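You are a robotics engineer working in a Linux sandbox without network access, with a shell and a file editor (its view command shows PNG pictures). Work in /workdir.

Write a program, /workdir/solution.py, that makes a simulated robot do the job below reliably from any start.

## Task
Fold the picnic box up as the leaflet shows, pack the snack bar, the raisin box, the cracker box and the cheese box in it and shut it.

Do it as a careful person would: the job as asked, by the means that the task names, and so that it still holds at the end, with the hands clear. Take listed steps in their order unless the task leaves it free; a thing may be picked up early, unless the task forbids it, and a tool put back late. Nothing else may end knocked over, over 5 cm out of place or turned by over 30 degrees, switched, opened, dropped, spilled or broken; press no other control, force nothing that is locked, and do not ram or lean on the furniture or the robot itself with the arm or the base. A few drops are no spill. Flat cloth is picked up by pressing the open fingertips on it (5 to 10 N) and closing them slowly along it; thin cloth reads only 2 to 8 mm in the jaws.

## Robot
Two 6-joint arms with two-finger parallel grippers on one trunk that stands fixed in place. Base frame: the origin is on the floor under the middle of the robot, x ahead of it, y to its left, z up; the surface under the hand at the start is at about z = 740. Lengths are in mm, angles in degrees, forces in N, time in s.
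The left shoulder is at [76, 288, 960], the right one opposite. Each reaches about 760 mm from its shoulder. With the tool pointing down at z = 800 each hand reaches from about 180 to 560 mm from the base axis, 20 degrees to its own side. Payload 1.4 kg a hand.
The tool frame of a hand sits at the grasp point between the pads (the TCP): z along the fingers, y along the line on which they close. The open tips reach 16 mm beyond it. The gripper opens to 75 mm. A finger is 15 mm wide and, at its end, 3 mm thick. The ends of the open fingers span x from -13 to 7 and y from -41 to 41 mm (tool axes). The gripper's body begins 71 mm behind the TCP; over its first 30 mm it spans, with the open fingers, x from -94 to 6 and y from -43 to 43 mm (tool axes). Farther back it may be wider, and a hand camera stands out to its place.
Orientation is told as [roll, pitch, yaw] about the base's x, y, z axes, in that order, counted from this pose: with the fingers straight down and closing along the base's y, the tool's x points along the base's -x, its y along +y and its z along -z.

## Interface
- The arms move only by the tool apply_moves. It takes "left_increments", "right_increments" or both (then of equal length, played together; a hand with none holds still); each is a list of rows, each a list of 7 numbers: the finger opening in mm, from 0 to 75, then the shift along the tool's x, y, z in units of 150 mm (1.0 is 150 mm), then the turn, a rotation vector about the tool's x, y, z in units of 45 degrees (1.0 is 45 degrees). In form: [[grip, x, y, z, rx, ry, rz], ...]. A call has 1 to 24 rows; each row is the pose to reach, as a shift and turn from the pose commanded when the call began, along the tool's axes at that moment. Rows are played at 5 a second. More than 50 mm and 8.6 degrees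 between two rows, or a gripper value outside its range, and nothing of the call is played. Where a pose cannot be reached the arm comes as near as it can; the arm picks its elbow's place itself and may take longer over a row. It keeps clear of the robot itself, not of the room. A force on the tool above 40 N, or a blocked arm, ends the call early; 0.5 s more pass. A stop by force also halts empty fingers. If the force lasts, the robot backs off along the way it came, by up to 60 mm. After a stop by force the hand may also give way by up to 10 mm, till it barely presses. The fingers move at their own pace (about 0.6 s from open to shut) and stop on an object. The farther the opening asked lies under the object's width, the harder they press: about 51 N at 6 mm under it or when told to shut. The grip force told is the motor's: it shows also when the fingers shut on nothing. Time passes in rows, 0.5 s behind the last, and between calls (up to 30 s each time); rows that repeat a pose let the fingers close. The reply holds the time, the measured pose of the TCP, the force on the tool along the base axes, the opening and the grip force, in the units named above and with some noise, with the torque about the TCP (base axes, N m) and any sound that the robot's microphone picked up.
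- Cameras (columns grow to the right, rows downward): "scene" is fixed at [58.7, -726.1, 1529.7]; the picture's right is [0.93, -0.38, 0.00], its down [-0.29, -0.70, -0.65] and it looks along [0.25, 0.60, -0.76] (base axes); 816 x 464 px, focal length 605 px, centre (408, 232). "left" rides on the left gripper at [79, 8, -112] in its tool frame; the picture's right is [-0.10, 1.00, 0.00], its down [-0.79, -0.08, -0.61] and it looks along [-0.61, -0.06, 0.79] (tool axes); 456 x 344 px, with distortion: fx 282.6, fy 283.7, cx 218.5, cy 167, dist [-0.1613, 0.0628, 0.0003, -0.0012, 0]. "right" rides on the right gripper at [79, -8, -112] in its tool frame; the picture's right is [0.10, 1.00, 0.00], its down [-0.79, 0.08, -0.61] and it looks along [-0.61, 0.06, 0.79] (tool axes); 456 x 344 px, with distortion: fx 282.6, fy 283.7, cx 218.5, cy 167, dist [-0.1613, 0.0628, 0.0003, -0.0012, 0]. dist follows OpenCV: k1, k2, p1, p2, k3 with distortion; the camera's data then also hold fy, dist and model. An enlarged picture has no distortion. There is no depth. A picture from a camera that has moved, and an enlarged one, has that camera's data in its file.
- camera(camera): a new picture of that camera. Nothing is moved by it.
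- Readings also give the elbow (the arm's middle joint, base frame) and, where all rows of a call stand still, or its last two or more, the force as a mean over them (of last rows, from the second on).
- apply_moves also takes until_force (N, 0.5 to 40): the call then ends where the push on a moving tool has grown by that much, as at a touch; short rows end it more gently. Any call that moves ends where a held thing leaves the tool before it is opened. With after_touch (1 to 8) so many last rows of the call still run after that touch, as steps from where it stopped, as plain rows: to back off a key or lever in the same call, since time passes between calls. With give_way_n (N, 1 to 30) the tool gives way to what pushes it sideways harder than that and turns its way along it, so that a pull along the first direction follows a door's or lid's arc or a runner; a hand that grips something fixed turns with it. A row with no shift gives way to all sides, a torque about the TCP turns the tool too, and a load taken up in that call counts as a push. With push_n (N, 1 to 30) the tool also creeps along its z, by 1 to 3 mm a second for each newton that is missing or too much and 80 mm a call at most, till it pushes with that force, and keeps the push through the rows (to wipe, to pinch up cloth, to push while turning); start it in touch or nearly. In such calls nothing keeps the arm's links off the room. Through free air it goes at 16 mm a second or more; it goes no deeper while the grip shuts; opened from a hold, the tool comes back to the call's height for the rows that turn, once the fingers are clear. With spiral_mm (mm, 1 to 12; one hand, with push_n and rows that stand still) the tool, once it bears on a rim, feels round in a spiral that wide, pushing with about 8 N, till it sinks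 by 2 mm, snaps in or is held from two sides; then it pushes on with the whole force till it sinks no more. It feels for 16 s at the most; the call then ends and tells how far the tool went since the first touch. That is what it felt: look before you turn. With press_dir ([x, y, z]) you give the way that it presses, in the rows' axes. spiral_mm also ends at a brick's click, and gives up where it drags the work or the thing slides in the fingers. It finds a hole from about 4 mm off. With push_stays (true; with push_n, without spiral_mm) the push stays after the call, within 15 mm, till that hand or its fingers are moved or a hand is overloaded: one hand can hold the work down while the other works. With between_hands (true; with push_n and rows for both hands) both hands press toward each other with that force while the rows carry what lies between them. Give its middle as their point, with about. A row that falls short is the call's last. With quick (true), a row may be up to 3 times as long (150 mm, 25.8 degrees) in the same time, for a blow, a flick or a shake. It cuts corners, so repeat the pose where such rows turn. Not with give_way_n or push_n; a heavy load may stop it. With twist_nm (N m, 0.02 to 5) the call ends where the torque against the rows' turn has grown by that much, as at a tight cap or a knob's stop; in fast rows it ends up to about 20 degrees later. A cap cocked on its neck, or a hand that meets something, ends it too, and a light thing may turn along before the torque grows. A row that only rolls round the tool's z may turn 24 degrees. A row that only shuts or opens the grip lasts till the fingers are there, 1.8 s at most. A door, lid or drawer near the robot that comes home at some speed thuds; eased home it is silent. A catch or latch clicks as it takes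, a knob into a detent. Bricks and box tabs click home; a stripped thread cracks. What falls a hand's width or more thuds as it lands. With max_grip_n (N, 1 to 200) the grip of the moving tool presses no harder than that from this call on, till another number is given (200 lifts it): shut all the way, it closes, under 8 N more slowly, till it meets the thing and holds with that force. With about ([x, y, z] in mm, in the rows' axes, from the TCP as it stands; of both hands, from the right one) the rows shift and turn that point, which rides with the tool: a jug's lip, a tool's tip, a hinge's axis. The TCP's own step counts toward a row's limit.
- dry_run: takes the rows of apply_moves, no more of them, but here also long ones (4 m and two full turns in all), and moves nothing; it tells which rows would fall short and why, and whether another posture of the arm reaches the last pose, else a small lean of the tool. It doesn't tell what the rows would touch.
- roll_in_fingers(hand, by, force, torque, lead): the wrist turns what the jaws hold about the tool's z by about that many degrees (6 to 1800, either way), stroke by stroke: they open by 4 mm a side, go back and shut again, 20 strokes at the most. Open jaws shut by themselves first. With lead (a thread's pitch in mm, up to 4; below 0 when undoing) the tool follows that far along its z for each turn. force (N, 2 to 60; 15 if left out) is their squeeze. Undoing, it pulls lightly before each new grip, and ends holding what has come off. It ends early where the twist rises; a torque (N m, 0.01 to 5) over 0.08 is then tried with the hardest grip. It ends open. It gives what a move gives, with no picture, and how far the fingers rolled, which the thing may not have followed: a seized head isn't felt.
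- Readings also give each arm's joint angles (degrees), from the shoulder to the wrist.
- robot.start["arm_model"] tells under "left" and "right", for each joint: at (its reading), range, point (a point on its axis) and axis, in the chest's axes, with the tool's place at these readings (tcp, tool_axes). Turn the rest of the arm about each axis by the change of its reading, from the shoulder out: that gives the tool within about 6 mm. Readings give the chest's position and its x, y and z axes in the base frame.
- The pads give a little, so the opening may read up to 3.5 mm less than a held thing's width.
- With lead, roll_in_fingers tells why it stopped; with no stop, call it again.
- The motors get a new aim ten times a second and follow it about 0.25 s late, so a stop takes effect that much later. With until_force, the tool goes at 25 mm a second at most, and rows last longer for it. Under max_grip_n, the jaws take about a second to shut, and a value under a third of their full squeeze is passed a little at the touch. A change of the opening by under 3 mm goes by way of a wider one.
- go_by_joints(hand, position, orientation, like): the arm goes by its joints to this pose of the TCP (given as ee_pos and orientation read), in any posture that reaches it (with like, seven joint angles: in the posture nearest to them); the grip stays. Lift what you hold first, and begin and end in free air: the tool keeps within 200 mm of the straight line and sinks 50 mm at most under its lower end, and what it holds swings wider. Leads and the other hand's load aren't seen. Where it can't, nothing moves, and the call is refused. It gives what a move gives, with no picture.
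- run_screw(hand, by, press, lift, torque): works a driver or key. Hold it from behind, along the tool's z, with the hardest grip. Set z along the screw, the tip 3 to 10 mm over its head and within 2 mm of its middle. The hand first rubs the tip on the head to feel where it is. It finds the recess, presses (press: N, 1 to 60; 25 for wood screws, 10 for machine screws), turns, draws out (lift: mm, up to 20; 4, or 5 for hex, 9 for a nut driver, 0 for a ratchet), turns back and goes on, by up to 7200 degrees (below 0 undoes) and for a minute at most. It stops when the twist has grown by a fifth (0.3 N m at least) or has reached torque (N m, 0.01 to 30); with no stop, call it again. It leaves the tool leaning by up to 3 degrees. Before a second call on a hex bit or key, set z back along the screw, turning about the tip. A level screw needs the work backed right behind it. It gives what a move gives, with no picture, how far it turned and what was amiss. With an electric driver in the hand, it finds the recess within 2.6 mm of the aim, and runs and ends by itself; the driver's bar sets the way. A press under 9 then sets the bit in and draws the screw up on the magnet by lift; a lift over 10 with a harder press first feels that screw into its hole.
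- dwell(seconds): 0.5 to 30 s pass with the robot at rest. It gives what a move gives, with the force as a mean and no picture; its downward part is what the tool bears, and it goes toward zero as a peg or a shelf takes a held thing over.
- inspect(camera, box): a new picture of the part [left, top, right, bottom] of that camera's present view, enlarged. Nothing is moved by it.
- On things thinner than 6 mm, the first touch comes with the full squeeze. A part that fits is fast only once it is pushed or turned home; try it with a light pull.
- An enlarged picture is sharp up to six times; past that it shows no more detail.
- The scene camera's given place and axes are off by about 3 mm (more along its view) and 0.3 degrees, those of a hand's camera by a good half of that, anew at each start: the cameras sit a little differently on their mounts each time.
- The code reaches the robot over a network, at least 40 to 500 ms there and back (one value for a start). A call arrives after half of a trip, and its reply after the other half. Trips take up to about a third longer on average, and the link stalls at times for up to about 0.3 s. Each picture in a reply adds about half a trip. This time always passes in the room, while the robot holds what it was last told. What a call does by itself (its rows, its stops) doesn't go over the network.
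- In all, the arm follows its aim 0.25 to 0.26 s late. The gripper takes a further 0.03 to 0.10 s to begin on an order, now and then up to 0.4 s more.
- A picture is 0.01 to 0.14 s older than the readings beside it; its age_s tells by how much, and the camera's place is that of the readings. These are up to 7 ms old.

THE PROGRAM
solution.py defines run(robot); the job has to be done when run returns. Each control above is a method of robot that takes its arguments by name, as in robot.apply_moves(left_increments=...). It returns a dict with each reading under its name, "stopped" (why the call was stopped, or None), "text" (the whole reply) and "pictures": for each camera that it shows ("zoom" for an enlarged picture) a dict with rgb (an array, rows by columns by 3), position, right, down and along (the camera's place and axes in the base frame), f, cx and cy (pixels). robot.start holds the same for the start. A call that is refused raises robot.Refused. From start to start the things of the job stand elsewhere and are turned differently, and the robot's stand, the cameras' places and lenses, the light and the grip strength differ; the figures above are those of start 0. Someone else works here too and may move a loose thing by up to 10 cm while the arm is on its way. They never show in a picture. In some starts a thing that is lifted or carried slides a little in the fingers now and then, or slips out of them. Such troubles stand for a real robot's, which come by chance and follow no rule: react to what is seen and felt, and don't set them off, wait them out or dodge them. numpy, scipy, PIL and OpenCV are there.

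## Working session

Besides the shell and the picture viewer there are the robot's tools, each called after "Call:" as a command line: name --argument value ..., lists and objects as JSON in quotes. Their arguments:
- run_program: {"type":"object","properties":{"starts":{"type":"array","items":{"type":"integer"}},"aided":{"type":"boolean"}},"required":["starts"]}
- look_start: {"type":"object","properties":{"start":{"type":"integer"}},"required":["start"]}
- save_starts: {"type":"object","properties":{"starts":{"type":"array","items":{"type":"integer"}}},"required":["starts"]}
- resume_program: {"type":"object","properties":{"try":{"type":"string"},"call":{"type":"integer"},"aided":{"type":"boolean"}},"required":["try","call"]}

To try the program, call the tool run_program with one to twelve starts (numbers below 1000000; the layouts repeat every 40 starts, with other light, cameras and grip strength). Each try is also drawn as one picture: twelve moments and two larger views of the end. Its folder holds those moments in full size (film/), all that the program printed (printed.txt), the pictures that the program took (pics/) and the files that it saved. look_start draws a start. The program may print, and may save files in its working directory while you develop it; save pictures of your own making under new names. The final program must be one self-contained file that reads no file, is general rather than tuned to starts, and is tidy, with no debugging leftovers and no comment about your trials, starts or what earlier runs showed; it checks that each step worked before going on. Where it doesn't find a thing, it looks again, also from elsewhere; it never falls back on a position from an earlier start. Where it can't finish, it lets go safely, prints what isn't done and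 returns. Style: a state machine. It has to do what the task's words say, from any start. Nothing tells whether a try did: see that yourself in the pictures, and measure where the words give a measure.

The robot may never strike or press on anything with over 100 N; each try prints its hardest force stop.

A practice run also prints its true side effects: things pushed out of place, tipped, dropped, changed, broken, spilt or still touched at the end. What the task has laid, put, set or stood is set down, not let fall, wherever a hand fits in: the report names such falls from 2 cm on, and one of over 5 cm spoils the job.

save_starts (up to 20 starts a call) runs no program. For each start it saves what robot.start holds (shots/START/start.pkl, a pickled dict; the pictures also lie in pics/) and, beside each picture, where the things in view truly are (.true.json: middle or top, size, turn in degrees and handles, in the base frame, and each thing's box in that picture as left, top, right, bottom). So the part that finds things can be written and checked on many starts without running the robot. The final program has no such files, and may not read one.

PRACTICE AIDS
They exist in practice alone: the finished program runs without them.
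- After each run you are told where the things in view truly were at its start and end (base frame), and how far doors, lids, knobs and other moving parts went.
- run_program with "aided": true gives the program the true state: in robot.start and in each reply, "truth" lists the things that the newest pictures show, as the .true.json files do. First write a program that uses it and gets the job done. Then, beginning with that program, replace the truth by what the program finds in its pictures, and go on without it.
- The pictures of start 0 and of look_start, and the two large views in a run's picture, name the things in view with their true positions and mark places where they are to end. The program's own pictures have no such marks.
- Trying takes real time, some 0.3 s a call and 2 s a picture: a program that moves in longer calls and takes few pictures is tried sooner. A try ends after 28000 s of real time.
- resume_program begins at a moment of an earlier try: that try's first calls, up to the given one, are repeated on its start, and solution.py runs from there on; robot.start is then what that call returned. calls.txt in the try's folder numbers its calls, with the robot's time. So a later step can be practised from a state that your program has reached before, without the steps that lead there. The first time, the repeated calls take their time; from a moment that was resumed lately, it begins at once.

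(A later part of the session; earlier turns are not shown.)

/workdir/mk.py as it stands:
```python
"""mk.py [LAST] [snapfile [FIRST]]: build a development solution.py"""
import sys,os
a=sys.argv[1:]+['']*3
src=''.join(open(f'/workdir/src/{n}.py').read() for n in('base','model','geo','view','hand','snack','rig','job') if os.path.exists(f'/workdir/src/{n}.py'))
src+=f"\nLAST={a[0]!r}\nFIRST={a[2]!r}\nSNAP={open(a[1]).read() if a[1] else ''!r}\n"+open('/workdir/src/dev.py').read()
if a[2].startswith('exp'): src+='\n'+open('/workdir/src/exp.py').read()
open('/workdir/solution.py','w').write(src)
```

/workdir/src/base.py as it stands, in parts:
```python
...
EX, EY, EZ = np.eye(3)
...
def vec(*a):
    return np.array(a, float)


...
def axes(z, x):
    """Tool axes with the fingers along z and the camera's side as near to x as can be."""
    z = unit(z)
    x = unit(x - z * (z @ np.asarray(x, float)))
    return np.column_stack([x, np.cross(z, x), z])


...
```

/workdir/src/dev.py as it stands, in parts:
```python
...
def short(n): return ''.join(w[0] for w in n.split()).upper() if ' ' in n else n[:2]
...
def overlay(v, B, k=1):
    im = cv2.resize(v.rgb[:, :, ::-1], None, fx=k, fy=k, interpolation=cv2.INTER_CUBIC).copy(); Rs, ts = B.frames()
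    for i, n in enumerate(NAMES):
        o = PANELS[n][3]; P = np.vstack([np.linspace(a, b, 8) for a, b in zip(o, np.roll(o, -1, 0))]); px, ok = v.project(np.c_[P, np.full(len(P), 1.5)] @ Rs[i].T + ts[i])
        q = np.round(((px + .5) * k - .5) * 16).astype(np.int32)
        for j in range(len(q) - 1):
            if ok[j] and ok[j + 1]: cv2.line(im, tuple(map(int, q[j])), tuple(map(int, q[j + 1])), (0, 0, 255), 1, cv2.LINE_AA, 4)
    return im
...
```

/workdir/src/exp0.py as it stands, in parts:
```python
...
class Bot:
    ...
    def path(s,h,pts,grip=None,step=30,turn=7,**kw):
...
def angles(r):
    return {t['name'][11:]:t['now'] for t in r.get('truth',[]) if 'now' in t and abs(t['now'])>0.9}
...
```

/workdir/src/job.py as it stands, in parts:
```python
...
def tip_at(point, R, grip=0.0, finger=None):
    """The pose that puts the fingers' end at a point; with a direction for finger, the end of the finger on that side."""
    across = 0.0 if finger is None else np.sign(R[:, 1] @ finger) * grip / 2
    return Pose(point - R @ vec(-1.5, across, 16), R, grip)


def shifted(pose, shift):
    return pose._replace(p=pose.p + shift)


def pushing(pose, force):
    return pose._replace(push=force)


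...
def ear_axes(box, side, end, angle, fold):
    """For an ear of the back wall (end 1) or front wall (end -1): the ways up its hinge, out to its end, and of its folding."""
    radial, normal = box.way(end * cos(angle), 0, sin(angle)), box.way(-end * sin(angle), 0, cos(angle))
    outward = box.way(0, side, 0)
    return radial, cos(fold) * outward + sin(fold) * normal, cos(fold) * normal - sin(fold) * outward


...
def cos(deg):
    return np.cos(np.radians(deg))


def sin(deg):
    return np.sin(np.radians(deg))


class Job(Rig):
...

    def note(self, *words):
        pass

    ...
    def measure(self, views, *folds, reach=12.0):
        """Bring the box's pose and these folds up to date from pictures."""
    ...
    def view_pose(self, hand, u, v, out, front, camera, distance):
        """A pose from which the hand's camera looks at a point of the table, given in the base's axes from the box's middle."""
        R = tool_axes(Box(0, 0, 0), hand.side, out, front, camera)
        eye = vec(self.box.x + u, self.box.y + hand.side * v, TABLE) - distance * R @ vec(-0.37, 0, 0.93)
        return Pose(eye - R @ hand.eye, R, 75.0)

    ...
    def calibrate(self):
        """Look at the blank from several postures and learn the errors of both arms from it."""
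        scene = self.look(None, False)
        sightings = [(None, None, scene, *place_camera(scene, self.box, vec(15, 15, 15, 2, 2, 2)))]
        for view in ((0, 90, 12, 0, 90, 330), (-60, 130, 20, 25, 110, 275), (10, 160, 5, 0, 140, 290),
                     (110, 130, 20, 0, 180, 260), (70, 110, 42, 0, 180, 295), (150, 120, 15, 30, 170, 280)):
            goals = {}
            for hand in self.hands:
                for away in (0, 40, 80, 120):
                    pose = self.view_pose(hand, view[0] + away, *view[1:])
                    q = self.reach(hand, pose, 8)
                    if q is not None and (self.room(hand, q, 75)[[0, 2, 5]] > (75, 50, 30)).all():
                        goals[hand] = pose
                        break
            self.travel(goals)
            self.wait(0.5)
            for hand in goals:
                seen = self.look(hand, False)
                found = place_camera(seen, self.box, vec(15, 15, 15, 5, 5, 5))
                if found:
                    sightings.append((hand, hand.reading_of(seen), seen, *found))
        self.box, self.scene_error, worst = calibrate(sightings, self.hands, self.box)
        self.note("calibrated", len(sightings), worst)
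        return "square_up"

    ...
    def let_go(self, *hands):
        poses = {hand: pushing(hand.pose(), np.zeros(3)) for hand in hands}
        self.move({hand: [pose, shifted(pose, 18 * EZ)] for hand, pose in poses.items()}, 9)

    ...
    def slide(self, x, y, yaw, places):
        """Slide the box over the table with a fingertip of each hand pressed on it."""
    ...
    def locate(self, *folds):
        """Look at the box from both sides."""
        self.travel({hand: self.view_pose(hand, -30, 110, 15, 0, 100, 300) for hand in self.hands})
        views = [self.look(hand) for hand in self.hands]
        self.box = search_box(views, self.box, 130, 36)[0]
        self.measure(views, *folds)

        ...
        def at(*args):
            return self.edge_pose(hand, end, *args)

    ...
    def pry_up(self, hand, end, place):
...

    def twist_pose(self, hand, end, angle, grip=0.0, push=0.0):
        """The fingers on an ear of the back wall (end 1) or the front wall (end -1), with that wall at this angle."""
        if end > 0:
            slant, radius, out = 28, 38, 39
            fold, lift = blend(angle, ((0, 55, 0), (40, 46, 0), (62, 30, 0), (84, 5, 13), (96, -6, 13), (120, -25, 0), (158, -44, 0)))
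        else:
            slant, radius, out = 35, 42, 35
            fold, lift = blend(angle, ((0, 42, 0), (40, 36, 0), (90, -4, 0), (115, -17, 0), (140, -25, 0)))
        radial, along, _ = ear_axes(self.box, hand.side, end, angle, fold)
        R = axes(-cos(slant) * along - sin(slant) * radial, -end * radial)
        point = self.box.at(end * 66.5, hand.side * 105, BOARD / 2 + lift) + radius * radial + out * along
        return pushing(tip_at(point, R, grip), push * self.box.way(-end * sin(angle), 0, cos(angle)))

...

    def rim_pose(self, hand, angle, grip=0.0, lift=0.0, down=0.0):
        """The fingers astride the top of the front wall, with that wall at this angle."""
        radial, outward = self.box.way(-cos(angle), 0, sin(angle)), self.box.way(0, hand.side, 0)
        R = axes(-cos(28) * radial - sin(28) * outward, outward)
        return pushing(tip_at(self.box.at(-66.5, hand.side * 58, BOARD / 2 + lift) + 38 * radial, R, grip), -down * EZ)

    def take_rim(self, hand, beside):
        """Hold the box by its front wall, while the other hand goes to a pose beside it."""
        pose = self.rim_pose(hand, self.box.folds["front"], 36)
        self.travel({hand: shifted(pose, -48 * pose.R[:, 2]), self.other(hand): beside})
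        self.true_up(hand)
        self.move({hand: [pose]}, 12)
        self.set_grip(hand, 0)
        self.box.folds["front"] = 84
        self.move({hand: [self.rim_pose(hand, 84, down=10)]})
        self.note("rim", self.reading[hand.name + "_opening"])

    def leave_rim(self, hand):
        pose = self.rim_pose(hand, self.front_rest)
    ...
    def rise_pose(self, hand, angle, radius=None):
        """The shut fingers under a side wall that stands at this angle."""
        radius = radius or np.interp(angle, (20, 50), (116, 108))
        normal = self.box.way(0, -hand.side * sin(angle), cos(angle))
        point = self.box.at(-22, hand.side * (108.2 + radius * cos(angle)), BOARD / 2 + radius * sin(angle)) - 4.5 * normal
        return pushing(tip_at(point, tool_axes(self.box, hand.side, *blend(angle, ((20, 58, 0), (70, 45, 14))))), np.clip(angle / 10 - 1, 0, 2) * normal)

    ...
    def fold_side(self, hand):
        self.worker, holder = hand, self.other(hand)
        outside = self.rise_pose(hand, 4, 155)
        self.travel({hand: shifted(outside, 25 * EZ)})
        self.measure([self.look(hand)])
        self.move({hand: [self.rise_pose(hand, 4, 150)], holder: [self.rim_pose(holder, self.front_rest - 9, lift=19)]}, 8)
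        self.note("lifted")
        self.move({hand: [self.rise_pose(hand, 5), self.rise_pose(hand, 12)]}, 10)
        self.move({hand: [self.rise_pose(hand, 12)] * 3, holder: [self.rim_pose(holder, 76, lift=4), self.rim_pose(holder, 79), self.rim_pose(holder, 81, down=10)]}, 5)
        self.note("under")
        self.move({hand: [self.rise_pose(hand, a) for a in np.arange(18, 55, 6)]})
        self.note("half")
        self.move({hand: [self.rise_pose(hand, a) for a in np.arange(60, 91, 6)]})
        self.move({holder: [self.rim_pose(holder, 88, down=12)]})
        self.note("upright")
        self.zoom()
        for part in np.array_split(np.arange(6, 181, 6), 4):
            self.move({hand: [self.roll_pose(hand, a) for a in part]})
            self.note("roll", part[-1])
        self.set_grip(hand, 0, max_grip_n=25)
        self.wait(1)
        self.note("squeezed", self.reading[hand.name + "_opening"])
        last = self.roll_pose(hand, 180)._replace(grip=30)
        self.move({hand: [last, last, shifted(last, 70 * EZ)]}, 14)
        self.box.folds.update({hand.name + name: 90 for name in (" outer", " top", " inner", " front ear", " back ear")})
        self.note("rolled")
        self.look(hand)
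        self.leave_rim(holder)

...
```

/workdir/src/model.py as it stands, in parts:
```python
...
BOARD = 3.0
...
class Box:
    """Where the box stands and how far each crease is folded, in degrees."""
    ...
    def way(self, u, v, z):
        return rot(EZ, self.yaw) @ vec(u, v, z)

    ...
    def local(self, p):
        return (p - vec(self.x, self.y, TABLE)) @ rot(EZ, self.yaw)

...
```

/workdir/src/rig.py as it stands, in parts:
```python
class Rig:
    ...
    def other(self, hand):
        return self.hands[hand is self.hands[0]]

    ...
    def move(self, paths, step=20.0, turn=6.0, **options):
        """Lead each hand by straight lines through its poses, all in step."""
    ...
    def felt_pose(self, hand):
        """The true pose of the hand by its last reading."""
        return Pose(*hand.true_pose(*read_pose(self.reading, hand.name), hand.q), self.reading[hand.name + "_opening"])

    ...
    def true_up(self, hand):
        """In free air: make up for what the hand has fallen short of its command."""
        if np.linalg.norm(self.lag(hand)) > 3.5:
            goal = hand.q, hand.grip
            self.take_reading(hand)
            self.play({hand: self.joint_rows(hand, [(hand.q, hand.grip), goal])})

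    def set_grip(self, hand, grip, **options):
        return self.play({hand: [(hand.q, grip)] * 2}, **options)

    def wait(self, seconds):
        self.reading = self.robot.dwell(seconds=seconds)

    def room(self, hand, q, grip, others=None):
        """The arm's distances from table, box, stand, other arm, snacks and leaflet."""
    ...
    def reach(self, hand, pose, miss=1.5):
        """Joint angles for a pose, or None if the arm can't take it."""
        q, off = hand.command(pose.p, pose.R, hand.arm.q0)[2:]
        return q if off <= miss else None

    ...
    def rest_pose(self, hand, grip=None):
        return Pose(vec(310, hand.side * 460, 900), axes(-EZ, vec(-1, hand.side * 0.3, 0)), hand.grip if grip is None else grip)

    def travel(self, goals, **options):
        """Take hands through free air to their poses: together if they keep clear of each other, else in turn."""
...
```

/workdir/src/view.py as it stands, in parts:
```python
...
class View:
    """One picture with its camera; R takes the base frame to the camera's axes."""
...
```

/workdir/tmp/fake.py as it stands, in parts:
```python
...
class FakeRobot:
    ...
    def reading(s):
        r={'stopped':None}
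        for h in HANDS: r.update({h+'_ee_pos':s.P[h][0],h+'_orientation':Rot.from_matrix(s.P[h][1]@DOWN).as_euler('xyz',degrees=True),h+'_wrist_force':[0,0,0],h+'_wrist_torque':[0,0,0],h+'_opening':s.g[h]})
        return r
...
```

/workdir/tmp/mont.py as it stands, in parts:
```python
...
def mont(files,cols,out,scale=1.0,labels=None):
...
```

View /workdir/start0/pics/000_scene.png

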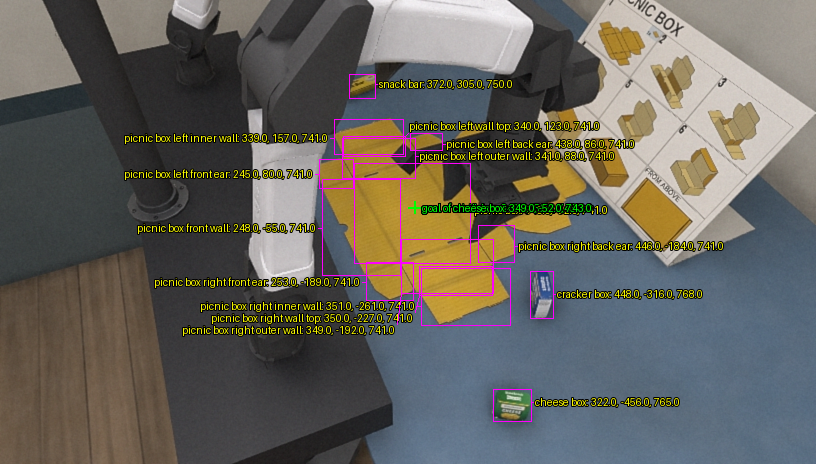

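```bash
cd /workdir && cat runs/046_start36/printed.txt | cut -c1-200; ls runs/046_start36 runs/046_start36/film; cat tmp/fake.py; cat tmp/f2.py; cat tmp/k6.py
```

```text
== crease_back 52 t 75.7
55 astride tip [105, -129, 30] d [0, -1, -3] a 0 F [-4, 0, 0] H 24 | 358 45 -15 RBE49
56 pinched 2.1 tip [105, -127, 33] d [1, 1, -1] a 0 F [0, 0, 0] H 24 | 358 45 -15 RBE54
57 twist 62 2.1 [-0.44, 0.28, 0.14] tip [67, -136, 44] d [0, 3, 0] a 0 F [4, 0, 0] H 23 | 358 45 -15 RBE30 ba62
60 twist 96 2.1 [0.15, 0.25, 0.0] tip [62, -143, 53] d [-5, 1, 1] a 1 F [3, 0, -2] H 0 | 358 54 -12 tilt 5 RBE-2 ba88 fr3
61 twist 135 2.1 [0.29, 0.13, 0.17] tip [51, -135, 45] d [-4, 3, 2] a 1 F [0, 0, 0] H -1 | 402 78 -20 tilt 1 RBE-31 ba133
62 twist 160 2.3 [0.43, 0.74, -0.13] tip [39, -117, 55] d [-1, 16, 15] a 5 F [0, 0, 8] H 0 | 399 94 -15 tilt 7 RBE-35 ba146 fr7
64 creased tip [41, -121, 52] d [1, 12, 12] a 4 F [1, 0, 4] H 0 | 400 90 -16 tilt 5 RBE-39 RO2 RFE2 ba149 fr5
65 twist 110 2.1 [-0.18, 0.08, -0.04] tip [65, -145, 44] d [1, -2, -3] a 0 F [-2, 0, 1] H 0 | 432 26 -19 tilt 5 RBE-16 RO3 RW6 ba106 RFE2
66 twist 92 2.1 [-0.14, 0.1, 0.04] tip [67, -145, 45] d [0, -1, -3] a 0 F [0, 0, 1] H 0 | 484 10 -37 tilt 7 RBE-17 RW4 RO3 ba88
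68 left tip [67, -184, 98] d [-1, 0, -1] a 0 F [-2, 2, 0] H 0 | 483 9 -37 RBE-14 ba85
71 measure 186 est 480.3 4.0 -37.3 {'RBE': 4, 'ba': 78, 'li': 22} sd [0.3, 0.3, 0.1, 0.6, 1.0, 5.1] | 483 9 -37 RBE-14
== raise_front 71 t 119.8
75 measure 44 est 482.1 4.0 -37.3 {} sd [1.0, 0.5, 0.3] | 483 9 -37 ba85 RBE-14
77 touch -1.1 tip [-92, 144, 1] d [-1, 2, -1] a 0 F [-3, 0, 11] H 25 | 483 9 -37 ba85 RBE-14
78 pry in tip [-91, 131, 0] d [0, -3, -3] a 1 F [6, 5, 16] H 24 | 483 9 -37 ba85 RBE-14
79 pry top tip [-91, 85, 43] d [0, -27, -7] a 5 F [8, -2, 0] H 24 | 483 9 -37 LFE73 ba85 RBE-14
81 measure 46 est 481.9 4.6 -37.4 {'LFE': 35} sd [1.0, 0.6, 0.3, 0.9] | 484 9 -37 LFE34 ba85 RBE-14
== crease_front 81 t 140.7
84 astride tip [-107, 131, 27] d [1, 0, 2] a 0 F [-3, 0, 1] H 24 | 484 9 -37 LFE41 ba85 RBE-14
85 pinched 2.1 tip [-107, 132, 26] d [1, 1, 1] a 0 F [-2, 0, 0] H 23 | 484 9 -37 LFE42 ba85 RBE-14
86 twist 70 2.3 [0.04, -0.45, 0.1] tip [-57, 155, 38] d [17, 15, -6] a 27 F [-4, 6, 9] H 16 | 494 8 -41 LFE8 ba84 RBE-14 fr54
87 twist 130 2.5 [0.53, -0.91, -0.59] tip [-33, 152, 41] d [16, 14, -1] a 31 F [-9, 5, 12] H 12 | 507 0 -49 LFE-44 RBE-14 ba83 fr95
89 twist 76 2.3 [-0.43, 0.24, -0.16] tip [-56, 151, 31] d [16, 11, -13] a 25 F [6, 4, 3] H 18 | 497 3 -43 ba82 RBE-14 fr59
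92 twist 76 2.1 [0.06, -0.11, 0.06] tip [-69, 142, 46] d [3, 2, 0] a 0 F [2, 0, -1] H 0 | 328 -18 -45 tilt 10 LFE-32 LO2 LT2 fr61 LBE-12 ba80 RFE-95
94 left tip [-73, 177, 102] d [1, 1, -1] a 0 F [1, 0, -2] H 0 | 335 -15 -42 LFE-5 fr53 LBE-12 ba76
97 measure 84 est 331.1 -20.3 -41.8 {'ba': 90, 'li': 6, 'LFE': -6, 'fr': 52} sd [1.1, 0.8, 0.3, 0.4, 0.8, 2.1, 0.3] | 335 -15 -42 tilt 1 LFE-5 RBE-14 ba92
== first_ears 97 t 184.8
   ! 98 row 16 (row 16: the arm would meet the robot's body; short by 31.0 mm and 0.0 degrees)
TROUBLE a hand was stopped on its way
runs/046_start36:
calls.txt
film
film.png
log.pkl
m071.pkl
m075.pkl
m081.pkl
m097.pkl
pics
printed.txt
snap_crease_back_52.txt
snap_crease_front_81.txt
snap_first_ears_97.txt
snap_raise_front_71.txt
solution.py
z063s.png
z071a.png
z071b.png
z075a.png
z081a.png
z097a.png
z097b.png

runs/046_start36/film:
00_53s.png
01_66s.png
02_73s.png
03_87s.png
04_102s.png
05_108s.png
06_120s.png
07_127s.png
08_147s.png
09_166s.png
10_177s.png
11_191s.png
"""kinematic dry run: fake.py starts [first_state]"""
import sys,os,pickle,json,time
exec(''.join(open(f'/workdir/src/{n}.py').read() for n in('base','model','geo','view','hand','snack','rig','job') if os.path.exists(f'/workdir/src/{n}.py')))
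class FakeRobot:
    class Refused(Exception): pass
    def __init__(s,S): s.start=S; s.t=0; s.P={h:read_pose(S,h) for h in HANDS}; s.n=0; s.g={h:75. for h in HANDS}
    def reading(s):
        r={'stopped':None}
        for h in HANDS: r.update({h+'_ee_pos':s.P[h][0],h+'_orientation':Rot.from_matrix(s.P[h][1]@DOWN).as_euler('xyz',degrees=True),h+'_wrist_force':[0,0,0],h+'_wrist_torque':[0,0,0],h+'_opening':s.g[h]})
        return r
    def apply_moves(s,**k):
        for h in HANDS:
            rows=k.get(h+'_increments')
            if rows:
                p0,R0=s.P[h];a=(p0,R0);n=len(rows);assert n<=24
                for r in rows:
                    b=(p0+R0@np.array(r[1:4])*150,R0@expm(np.radians(np.array(r[4:])*45)));assert np.linalg.norm(b[0]-a[0])<50 and np.degrees(np.linalg.norm(logm(a[1].T@b[1])))<8.6;a=b
                s.P[h]=a;s.g[h]=r[0]
        s.t+=n*.2+.8;s.n+=1;return s.reading()
    def dwell(s,seconds): s.t+=seconds+.3;return s.reading()
class Fake(Job):
    def look(s,h,true=True): s.pics+=1;return None
    def measure(s,*a,**k): pass
    def note(s,*a,**k): pass
    def zoom(s,*a): pass
    def tipshot(s,*a): pass
    def touch(s,h,p): s.move({h:[p]})
    def locate(s,*f): s.travel({h: s.view_pose(h, -30, 110, 15, 0, 100, 300) for h in s.hands})
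    def force(s,h): return -h.pose().push
    def play(s,rows,**o):
        n=max(len(r) for r in rows.values())
        for i in range(0,n,2):
            st={h:(rows[h][min(i,len(rows[h])-1)] if h in rows else (h.q,h.grip)) for h in s.hands}
            for h in rows:
                q,g=st[h];ob=s.other(h).balls(*st[s.other(h)]);r=s.room(h,q,g,ob);b=h.balls(q,g)
                c=card_gaps(b,s.box);s.hit|={h.name[0]+':'+NAMES[j]+'%d'%(c[j]//3*3) for j in np.flatnonzero(c<0) if NAMES[j] in('lid','tuck','back','left wing','right wing')}
                s.low=np.minimum(s.low,[r[2],min(r[3]+30,gap(b[:17],ob),gap(b,ob[:17])),(b[:33,2]-b[:33,3]).min()-740,r[5]]);s.lim=np.minimum(s.lim,np.minimum(q-h.arm.lo,h.arm.hi-q))
        return super().play(rows,**o)
def make(k):
    S=pickle.load(open(f'/workdir/shots/{k}/start.pkl','rb'));T=json.load(open(f'/workdir/shots/{k}/pics/000_scene.true.json'));T={t['name']:t for t in (T.get('things',T) if isinstance(T,dict) else T)}
    J=Fake(FakeRobot(S));b=T['picnic box'];J.box=Box(b['centre'][0],b['centre'][1],b['yaw']+90);J.pics=0;J.T=T
    for h in J.hands:
        def wrap(h=h,f=h.command):
            def c(p,R,q):
                o=f(p,R,q)
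                if q is not h.arm.q0: J.miss=max(J.miss,o[3])
                return o
            h.command=c
        wrap()
    J.worker=J.hands[int(J.box.y<0)];J.low=np.full(4,999.);J.lim=np.full(6,999.);J.miss=0;J.hit=set()
    return J
def go(J,state,last='done',show=True):
    while state not in(last,'done'):
        J.low=np.full(4,999.);J.lim=np.full(6,999.);J.miss=0;J.hit=set();t=J.robot.t;c=time.time()
        try: nxt=getattr(J,state)()
        except Trouble as e: nxt='done';print('  TROUBLE',state,e)
        bad=J.low[0]<42 or J.low[1]<55 or J.low[2]<6 or J.low[3]<15 or J.miss>6
        if show or bad: print(f'  {state:14s} t{J.robot.t-t:4.0f} cpu{time.time()-c:3.0f} stand/arm/table/leaf',J.low.round().astype(int),'lim',J.lim.round().astype(int),'miss',round(J.miss,1),'BAD' if bad else '',*sorted(J.hit))
        state=nxt
if __name__=='__main__':
    for k in eval(sys.argv[1]):
        J=make(k);print(k,round(J.box.x),round(J.box.y),round(J.box.yaw));go(J,sys.argv[2],sys.argv[3] if len(sys.argv)>3 else 'done',len(eval(sys.argv[1]))<4)
import sys
exec(open('/workdir/tmp/fake.py').read().split("if __name__")[0])
J=make(int(sys.argv[1]))
def play(rows,**o):
    J.low=np.full(4,999.);J.lim=np.full(6,999.);J.hit=set()
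    r=Fake.play(J,rows,**o)
    import traceback
    st=[f.name+':'+str(f.lineno) for f in traceback.extract_stack()[:-1] if f.filename=='<string>'][-3:]
    h=list(rows)[0];p=h.pose()
    print([x.name[0] for x in rows],len(list(rows.values())[0]),J.box.local(p.p+p.R@vec(-1.5,0,16)).round(),J.low.round(),J.lim.round()[2:4],round(J.miss,1),st[-2][:-5],*sorted(J.hit));J.miss=0
    return r
J.play=play
s=sys.argv[2]

J.play=lambda rows,**o:Fake.play(J,rows,**o)
go(J,'square_up',s,False)
J.play=play
while s not in('done',sys.argv[3] if len(sys.argv)>3 else ''): print('==',s);s=getattr(J,s)()
exec(open('/workdir/tmp/k4.py').read().split("for cfg in")[0].replace("L[2]-=25","L[2]=min(q[2]-45,173-q[2])"))
end=int(sys.argv[1]);sg=-end;res=[]
for x in(320,380,440):
  for y in(-120,-40,40,120):
    for yaw in(-45,-30,-15,0,15,30,45):
      J.box=Box(x,y,yaw)
      m=max((margin(end,156,f,31 if end>0 else 35,sg),f) for f in(-60,-48,-36,-24))
      if m[0][0]>-5: res.append((round(m[0][0]),m[0][1],m[1],x,y,yaw))
for r in sorted(res,reverse=True)[:14]: print(r)
```

```bash
cd /workdir && cat runs/045_start36/printed.txt | cut -c1-200; cat tmp/zm.py tmp/mont.py tmp/chk.py
```

```text
== first_ears 104 t 186.4
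108 rim 2.5 tip [-114, 200, 51] d [0, 2, 1] a 0 F [0, 0, 0] H 13 | 403 1 -6 fr84 LFE-4
110 ear 72 tip [-32, 121, 44] d [0, -4, 2] a 1 F [-6, 2, 1] H 13 | 403 1 -6 LFE74 fr84
111 ear 144 tip [-45, 73, 41] d [-6, -2, 0] a 1 F [6, 0, -2] H 11 | 403 1 -6 LFE154 fr84 ba72
112 creased tip [-45, 73, 40] d [-6, -2, 0] a 1 F [1, 0, 0] H 12 | 403 1 -6 LFE155 fr84 ba72
113 ear in tip [-33, 172, 76] d [0, 0, -1] a 0 F [4, 0, -2] H 13 | 403 1 -6 fr84 LFE88
116 ear 72 tip [40, 124, 48] d [-2, -3, 1] a 1 F [4, 0, -2] H 12 | 403 1 -6 LBE66 fr84 LFE88
117 ear 144 tip [55, 71, 48] d [5, -1, 4] a 1 F [-1, 2, 2] H 12 | 403 1 -6 LBE143 fr84 ba70 LFE88
118 creased tip [55, 71, 48] d [5, -1, 4] a 1 F [-1, 1, 0] H 12 | 403 1 -6 LBE143 fr84 ba70 LFE88
119 ear in tip [42, 175, 82] d [0, 0, 0] a 0 F [-1, -1, -2] H 13 | 403 1 -6 fr84 LBE82 LFE88
== second_ears 122 t 226.0
126 rim 2.5 tip [-106, -198, 58] d [0, 0, 0] a 0 F [0, 0, 1] H 12 | 403 1 -5 LFE88 fr84 LBE82
128 ear 72 tip [-30, -120, 44] d [2, 5, 2] a 1 F [-4, -2, 1] H 11 | 403 1 -5 RFE71 LFE88 fr84 LBE81
129 ear 144 tip [-44, -72, 41] d [-5, 3, 1] a 1 F [1, 0, 0] H 12 | 403 1 -5 RFE151 LFE88 fr84 LBE81
130 creased tip [-44, -72, 41] d [-5, 3, 1] a 1 F [1, 0, 0] H 11 | 403 1 -5 RFE151 LFE88 fr84 LBE81
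131 ear in tip [-32, -174, 73] d [1, -2, -3] a 0 F [0, 0, -2] H 12 | 403 1 -5 LFE88 fr84 RFE86 LBE81
134 ear 72 tip [40, -124, 49] d [-2, 4, 1] a 1 F [4, -1, -4] H 11 | 403 1 -5 RBE64 LFE88 fr84 RFE86 RW-20 LBE81
135 ear 144 tip [55, -72, 48] d [5, 0, 4] a 1 F [-3, -2, 0] H 11 | 403 1 -5 RBE138 LFE88 fr84 RFE86 ba70 RW-20
136 creased tip [55, -72, 48] d [5, 1, 4] a 1 F [-1, -1, 1] H 12 | 404 1 -5 RBE138 LFE88 fr84 RFE86 ba70 RW-20
137 ear in tip [42, -174, 81] d [0, 0, -1] a 0 F [0, 0, -1] H 11 | 404 1 -5 LFE88 fr84 RBE78 RW-20 RFE86 LBE81
== first_side 137 t 262.3
139 measure 38 est 402.3 -5.5 -5.1 {} sd [1.5, 1.0, 0.3] | 404 1 -5 LFE88 fr84 LBE81 ba70
140 lifted tip [-30, -263, 7] d [0, 0, -1] a 0 F [-2, 1, 1] H -1 | 401 2 -5 tilt 8 LFE88 fr70 LBE81 RFE86
142 under tip [-26, -220, 15] d [4, -5, -5] a 2 F [2, -6, 0] H 25 | 402 16 -3 RI5 LFE88 fr82 RT5 RO5 LBE81 RFE86 RBE78
143 half tip [-29, -173, 85] d [1, 2, -1] a 0 F [0, -1, -2] H 26 | 402 16 -3 RI9 LFE88 fr82 RT10 RO40 RFE86 LBE81 RBE78
145 upright tip [-31, -110, 110] d [-1, 3, 1] a 0 F [0, -1, -1] H 26 | 402 16 -3 RI7 LFE88 RT7 fr92 RFE89 RO77 RBE84 LBE81
147 roll 48 tip [-30, -100, 77] d [0, 1, 0] a 0 F [1, 0, 3] H 25 | 402 16 -3 RT16 RI13 LFE88 RFE90 RO90 fr92 RBE92 LBE81
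149 roll 96 tip [-31, -84, 49] d [-1, 1, 2] a 1 F [0, -3, 6] H 26 | 402 16 -3 RFE90 RT25 RO90 RI66 LFE88 fr92 RBE94 LBE81
151 roll 138 tip [-35, -77, 51] d [-5, 15, 19] a 6 F [0, -8, 27] H 27 | 402 16 -3 RT10 RI93 RFE111 RO91 LFE88 fr92 RBE92 LBE81
   ! 153 stopped in row 6 (right hand): the force on the tool passed its limit at 41 N (the reading
153 stopped tip [-34, -77, 53] d [-4, 28, 31] a 20 F [0, -8, 27] H 27 | 402 16 -3 RT6 RI102 RFE90 LFE88 RO90 fr92 RBE90 LBE81
TROUBLE dev abort
import sys,glob,os;sys.path.insert(0,'/workdir/tmp')
from mont import *
d=sorted(glob.glob('/workdir/runs/*'))[-1]
sc=float(sys.argv[1]) if len(sys.argv)>1 else 0.5
fs=sorted(glob.glob(d+'/z*.png'))
if len(sys.argv)>2: fs=fs[int(sys.argv[2]):int(sys.argv[3])]
mont(fs,int(1650/(816*sc)),'/workdir/tmp/m1.png',sc,[os.path.basename(f)[:-4] for f in fs])
import cv2,numpy as np,sys
def mont(files,cols,out,scale=1.0,labels=None):
    ims=[]
    for i,f in enumerate(files):
        im=cv2.imread(f) if isinstance(f,str) else f
        im=cv2.resize(im,None,fx=scale,fy=scale,interpolation=cv2.INTER_AREA if scale<1 else cv2.INTER_CUBIC)
        if labels: cv2.putText(im,str(labels[i]),(4,16),0,0.55,(0,0,255),2)
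        ims.append(im)
    h=max(i.shape[0] for i in ims);w=max(i.shape[1] for i in ims)
    rows=(len(ims)+cols-1)//cols
    M=np.zeros((rows*h,cols*w,3),np.uint8)
    for i,im in enumerate(ims):
        M[i//cols*h:i//cols*h+im.shape[0],i%cols*w:i%cols*w+im.shape[1]]=im
    cv2.imwrite(out,M)
import sys,pickle,glob;sys.path.insert(0,'/workdir/tmp')
exec(open('/workdir/src/base.py').read()+open('/workdir/src/geo.py').read()+open('/workdir/src/exp0.py').read())
S0=pickle.load(open('/workdir/shots/0/start.pkl','rb'))
ARM={h:Arm(S0,h) for h in HANDS}
def proj(c,P):
    d=np.atleast_2d(P)-c['position'];z=d@c['along'];return np.c_[d@c['right']/z*c['f']+c['cx'],d@c['down']/z*c['f']+c['cy']],z
def jq(r,h): return np.array(r[h+'_joint angles'])[[0,1,3,4,5,6]]
def check(name,L=None,R=None):
    out=[name];B={}
    for h,v in (('left',L),('right',R)):
        if v is None: continue
        (p,Rm),g=v;q,e=ARM[h].solve(p,Rm);B[h]=arm_balls(ARM[h],q,h,g)
        out+=[h[0],q.round().astype(int).tolist(),'err',round(e),'stand',round(stand_gap(B[h][4:])),'low',round((B[h][14:33,2]-B[h][14:33,3]).min()-740)]
    if len(B)==2: out+=['gap',round(gap(B['left'],B['right']))]
    print(*out)
```

```bash
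cd /workdir && cat > tmp/mm.py <<'EOF'
"""offline re-measure: load(path) -> views, box before, box after, truth"""
import sys,os,pickle,json,time,glob
sys.path.insert(0,'/workdir/tmp')
from mont import mont
exec(''.join(open(f'/workdir/src/{n}.py').read() for n in('base','model','geo','view','hand','snack','rig','job') if os.path.exists(f'/workdir/src/{n}.py')))
exec(open('/workdir/src/dev.py').read().split('class Dev')[0])
def load(path):
    vs,b0,b1,T=pickle.load(open(path,'rb'));views=[]
    for rgb,R,p,f,c,d in vs:
        views.append(View(dict(rgb=rgb,right=R[0],down=R[1],along=R[2],position=p,f=f[0],fy=f[1],cx=c[0]+.5,cy=c[1]+.5,dist=d)))
    return views,Box(**b0),Box(**b1),{t['name']:t for t in T}
def show(b): return (round(b.x,1),round(b.y,1),round(b.yaw,1),{short(k):round(float(v)) for k,v in b.folds.items()})
EOF
cat > tmp/a1.py <<'EOF'
exec(open('/workdir/tmp/mm.py').read())
views,b0,b1,T=load('runs/046_start36/m071.pkl')
print(show(b0),show(b1))
J=object.__new__(Job)
for f0,folds in (({'back':86,'right back ear':-15},('back','right back ear')),({'back':75,'right back ear':-15},('back','right back ear')),({'back':86,'right back ear':-15},('back',))):
    J.box=Box(b0.x,b0.y,b0.yaw,f0);J.measure(views,*folds);print(show(J.box))
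mont([overlay(v,J.box,2) for v in views],2,'tmp/m1.png')
EOF
python3 tmp/a1.py
```

```text
(np.float64(475.9), np.float64(2.1), np.float64(-38.2), {'RBE': 22, 'ba': 88}) (np.float64(480.3), np.float64(4.0), np.float64(-37.3), {'RBE': 4, 'ba': 78, 'li': 22})Traceback (most recent call last):
  File "/workdir/tmp/a1.py", line 6, in <module>
    J.box=Box(b0.x,b0.y,b0.yaw,f0);J.measure(views,*folds);print(show(J.box))
                                   ~~~~~~~~~^^^^^^^^^^^^^^
  File "<string>", line 819, in measure
TypeError: Job.note() got an unexpected keyword argument 'views'
```

View /workdir/tmp/m1.png

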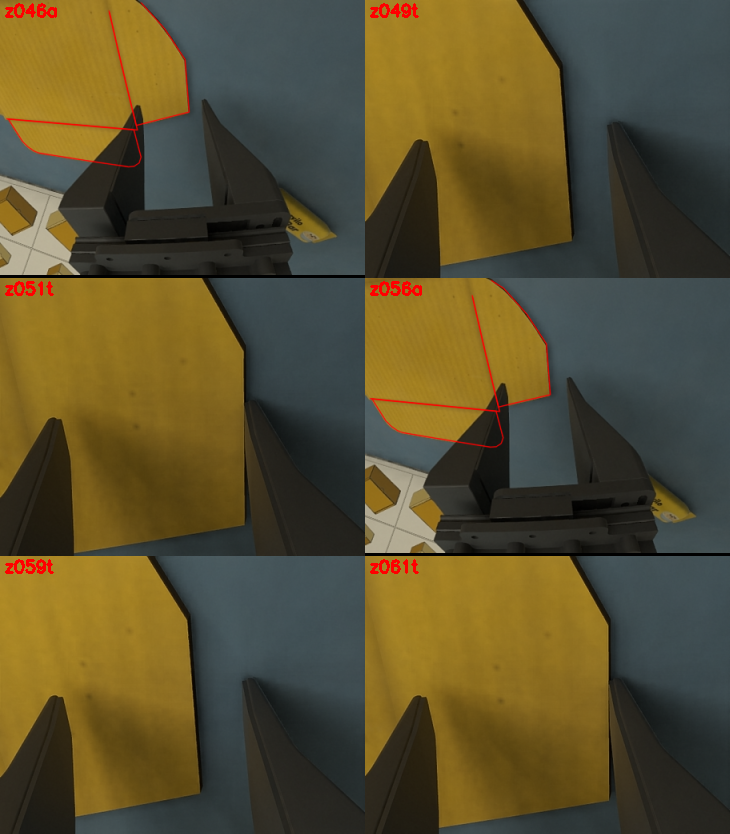

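```bash
cd /workdir && sed -i 's/def note(self, \*words):/def note(self, *words, **more):/' src/job.py && sed -i 's/def show(b): return .*/def show(b): return (round(float(b.x),1),round(float(b.y),1),round(float(b.yaw),1),{short(k):round(float(v)) for k,v in b.folds.items()})/' tmp/mm.py && python3 tmp/a1.py
```

```text
(475.9, 2.1, -38.2, {'RBE': 22, 'ba': 88}) (480.3, 4.0, -37.3, {'RBE': 4, 'ba': 78, 'li': 22})
(480.4, 4.0, -37.4, {'ba': 86, 'RBE': -16})
(480.4, 4.0, -37.4, {'ba': 86, 'RBE': -16})
(480.3, 4.0, -37.4, {'ba': 86, 'RBE': -15})
```

View /workdir/tmp/m1.png

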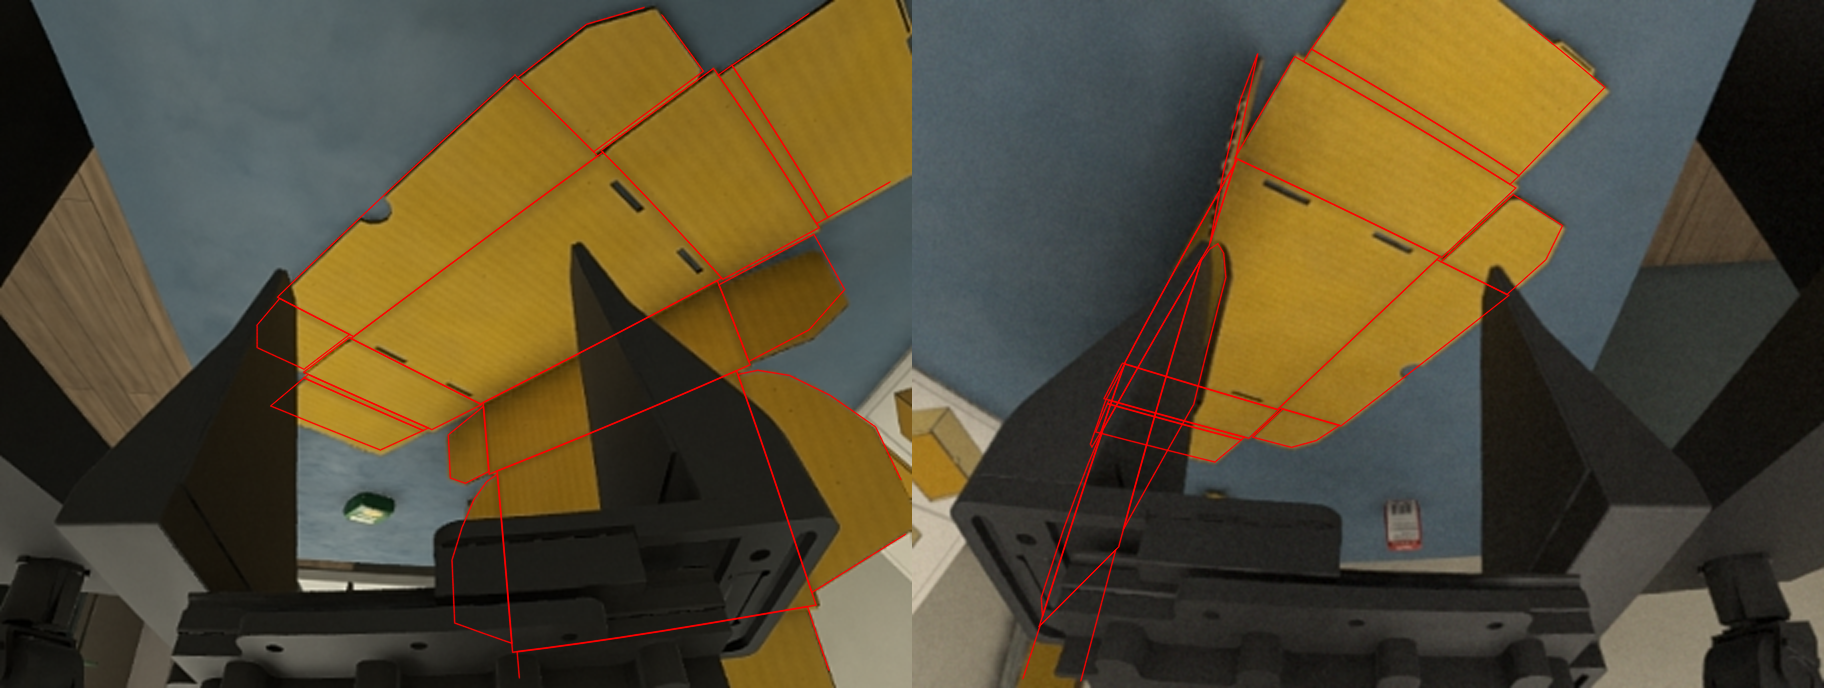

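```bash
cd /workdir && cp src/job.py tmp/job_old2.py && python3 - <<'EOF'
import re
s=open('src/job.py').read()
a=s.index('    def twist_pose(');b=s.index('    def rim_pose(')
s=s[:a]+'''    def twist_pose(self, hand, end, angle, fold, lift=0.0, box=None):
        """The fingers on an ear of the back wall (end 1) or the front wall (end -1), with wall and ear at these angles."""
        box = box or self.box
        slant, radius, out = (28, 38, 39) if end > 0 else (35, 42, 35)
        radial, along, _ = ear_axes(box, hand.side, end, angle, fold)
        R = axes(-cos(slant) * along - sin(slant) * radial, -end * radial)
        return tip_at(box.at(end * 66.5, hand.side * 105, BOARD / 2 + lift) + radius * radial + out * along, R)

    def pinch_ear(self, hand, end):
        """Get one finger under a pried ear, and take the ear between the pads."""
        self.twisted = (0, 55 if end > 0 else 42, 0)
        pose = self.twist_pose(hand, end, *self.twisted)
        tip = self.box.local(pose.p + pose.R @ vec(-1.5, 0, 16))

        def lower_finger(out, z, grip):
            return tip_at(self.box.at(tip[0], tip[1] + hand.side * out, z), pose.R, grip, -EZ)

        self.travel({hand: lower_finger(62, 26, 70)})
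        self.move({hand: [lower_finger(56, 8, 70)]}, 8)
        self.true_up(hand)
        self.move({hand: [lower_finger(20, 7, 70), lower_finger(10, 14, 45), lower_finger(3, tip[2] - 3, 16), pose._replace(grip=8)]}, 8)
        self.note("astride")
        self.set_grip(hand, 0)
        self.note("pinched", self.reading[hand.name + "_opening"])

    def twist(self, hand, end, stops, push=0.0):
        """Turn a wall by its ear through stops: the wall's angle, the ear's angle, the box's lift and, if it is to move, its pose."""
        path, last = [], np.r_[self.twisted, self.box.x, self.box.y, self.box.yaw]
        for stop in stops:
            stop = np.r_[stop, last[len(stop):]]
            for row in np.linspace(last, stop, int(abs(stop[0] - last[0]) / 9) + 2)[1:]:
                box = Box(*row[3:], self.box.folds)
                path.append(pushing(self.twist_pose(hand, end, *row[:3], box), push * box.way(-end * sin(row[0]), 0, cos(row[0]))))
            last = stop
        wall = "back" if end > 0 else "front"
        box.folds.update({wall: last[0], "%s %s ear" % (hand.name, wall): last[1]})
        self.box, self.twisted = box, last[:3]
        self.move({hand: path}, 12, 5)
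        self.note("twist", last[0], self.reading[hand.name + "_opening"], self.reading[hand.name + "_wrist_torque"])

    def leave_ear(self, hand):
        pose = hand.pose()._replace(grip=30)
        self.set_grip(hand, 30)
        self.move({hand: [shifted(pose, -45 * pose.R[:, 2]), shifted(pose, -45 * pose.R[:, 2] + 30 * EZ)]})
        self.note("left")

    def raise_back(self):
        self.pry_up(self.worker, 1, (0, 30, 60, 20, 0))
        return "crease_back"

    def crease_back(self):
        hand, holder, s = self.worker, self.other(self.worker), self.worker.side
        self.pinch_ear(hand, 1)
        self.twist(hand, 1, ((40, 46, 0), (62, 30, 0)), push=3)
        self.let_go(holder)
        self.travel({holder: self.rest_pose(holder)})
        self.twist(hand, 1, ((84, 5, 13, 362, -47 * s, 17 * s), (96, -6, 13, 370, -50 * s, 16 * s), (120, -25, 0, 395, -62 * s, 20 * s),
                             (135, -32, 0, 410, -70 * s, 22 * s), (156, -42, 0)))
        self.wait(6)
        self.note("creased")
        self.twist(hand, 1, ((110, -17, 2, 425, -25 * s, 21 * s), (88, -16, 6, 435, 0, 20 * s)))
        self.leave_ear(hand)
        self.worker = holder
        self.locate("back", hand.name + " back ear")
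        return "raise_front"

    def raise_front(self):
        self.slide(435, 0, -20 * self.worker.side, ((0, 140), (-30, 140)))
        self.pry_up(self.worker, -1, (12, 60, 0, 30, 14))
        return "crease_front"

    def crease_front(self):
        hand, holder = self.worker, self.other(self.worker)
        self.pinch_ear(hand, -1)
        self.twist(hand, -1, ((40, 36, 0), (90, -4, 0), (115, -17, 0), (130, -22, 0)), push=3)
        self.wait(4)
        self.twist(hand, -1, ((76, -6, 0),))
        self.let_go(holder)
        self.travel({holder: self.rest_pose(holder)})
        self.twist(hand, -1, ((76, -6, 3, 415, 0, 0),))
        self.leave_ear(hand)
        self.locate("front", "back", hand.name + " front ear")
        self.front_rest = self.box.folds["front"]
        return "first_ears"

'''+s[b:]
s=s.replace('''        self.travel({hand: self.view_pose(hand, -30, 110, 15, 0, 100, 300) for hand in self.hands})
''','''        goals = {}
        for hand in self.hands:
            poses = [self.view_pose(hand, u, v, 15, front, 100, 300) for u, v, front in ((-30, 110, 0), (-50, 130, 8), (-50, 150, 18), (-20, 200, 0))]
            goals[hand] = max(poses, key=lambda pose: min(45, *self.room(hand, self.reach(hand, pose, 999), 75)[1:3] - (0, 10)))
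        self.travel(goals)
''')
s=s.replace('''        self.box.folds["front"] = 84
        self.move({hand: [self.rim_pose(hand, 84, down=10)]})
        self.note("rim", self.reading[hand.name + "_opening"])
''','''        felt = self.felt_pose(hand)
        self.rim_at = self.box.local(felt.p + 16 * felt.R[:, 2])[1]
        self.box.folds["front"] = 84
        self.move({hand: [self.rim_pose(hand, 84, down=10)]})
        self.note("rim", self.reading[hand.name + "_opening"])

    def follow_rim(self, hand):
        """Bring the box's pose up to date from the hand that holds its front wall."""
        felt, told = self.felt_pose(hand), self.rim_pose(hand, self.box.folds["front"])
        turn = felt.R[:, 1] * np.sign(felt.R[:, 1] @ self.box.way(1, 0, 0))
        box = Box(self.box.x, self.box.y, np.degrees(np.arctan2(turn[1], turn[0])), self.box.folds)
        grasp = self.box.local(told.p + 16 * told.R[:, 2])
        box.x, box.y = (felt.p + 16 * felt.R[:, 2] - box.way(grasp[0], self.rim_at, 0))[:2]
        self.note("follow", vec(box.x, box.y, box.yaw))
        self.box = box
''')
s=s.replace('''        self.note("under")
''','''        self.note("under")
        self.box.folds["front"] = 81
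        self.follow_rim(holder)
        self.move({hand: [self.rise_pose(hand, 12)], holder: [self.rim_pose(holder, 84, down=10)]})
''')
s=s.replace('''        self.move({holder: [self.rim_pose(holder, 88, down=12)]})
''','''        self.box.folds["front"] = 84
        self.follow_rim(holder)
        self.box.folds["front"] = 88
        self.move({hand: [self.rise_pose(hand, 90)], holder: [self.rim_pose(holder, 88, down=12)]})
''')
open('src/job.py','w').write(s)
EOF
sed -i 's/    def locate(s,\*f).*/    def locate(s,*f): pass/' tmp/fake.py && python3 tmp/fake.py "[36]" square_up
```

```text
36 418 38 -3
  square_up      t  12 cpu  1 stand/arm/table/leaf [ 75 118  70 500] lim [129  72  49   6  72  31] miss 0.0 
  raise_back     t  21 cpu  1 stand/arm/table/leaf [ 94  56  66 500] lim [131  73  54  40  67  35] miss 0.0 
  crease_back    t  38 cpu  1 stand/arm/table/leaf [ 88 113  14 500] lim [124  55  26  25  23  19] miss 0.0  r:right wing-12 r:right wing-3 r:right wing-6 r:right wing-9
  raise_front    t  20 cpu  1 stand/arm/table/leaf [147  91  42 500] lim [124  71  52   4  23  19] miss 0.0 
  crease_front   t  35 cpu  1 stand/arm/table/leaf [ 90 153   7 500] lim [125  54  25  16  28  20] miss 0.0 
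  first_ears     t  42 cpu  2 stand/arm/table/leaf [ 47 101  40 500] lim [125  79  29  32  30  20] miss 0.0 
  second_ears    t  37 cpu  1 stand/arm/table/leaf [ 70 101  40 500] lim [132  79  38  47  33  20] miss 0.0 
  first_side     t  33 cpu  1 stand/arm/table/leaf [ 87  76  17 500] lim [129  57  30  26  29  27] miss 0.0 
  second_side    t  38 cpu  1 stand/arm/table/leaf [ 63  73  17 500] lim [124  59  33  25  30  64] miss 0.0 
```

```bash
cd /workdir && python3 mk.py done runs/046_start36/snap_crease_back_52.txt
```

```text
(no output)
```

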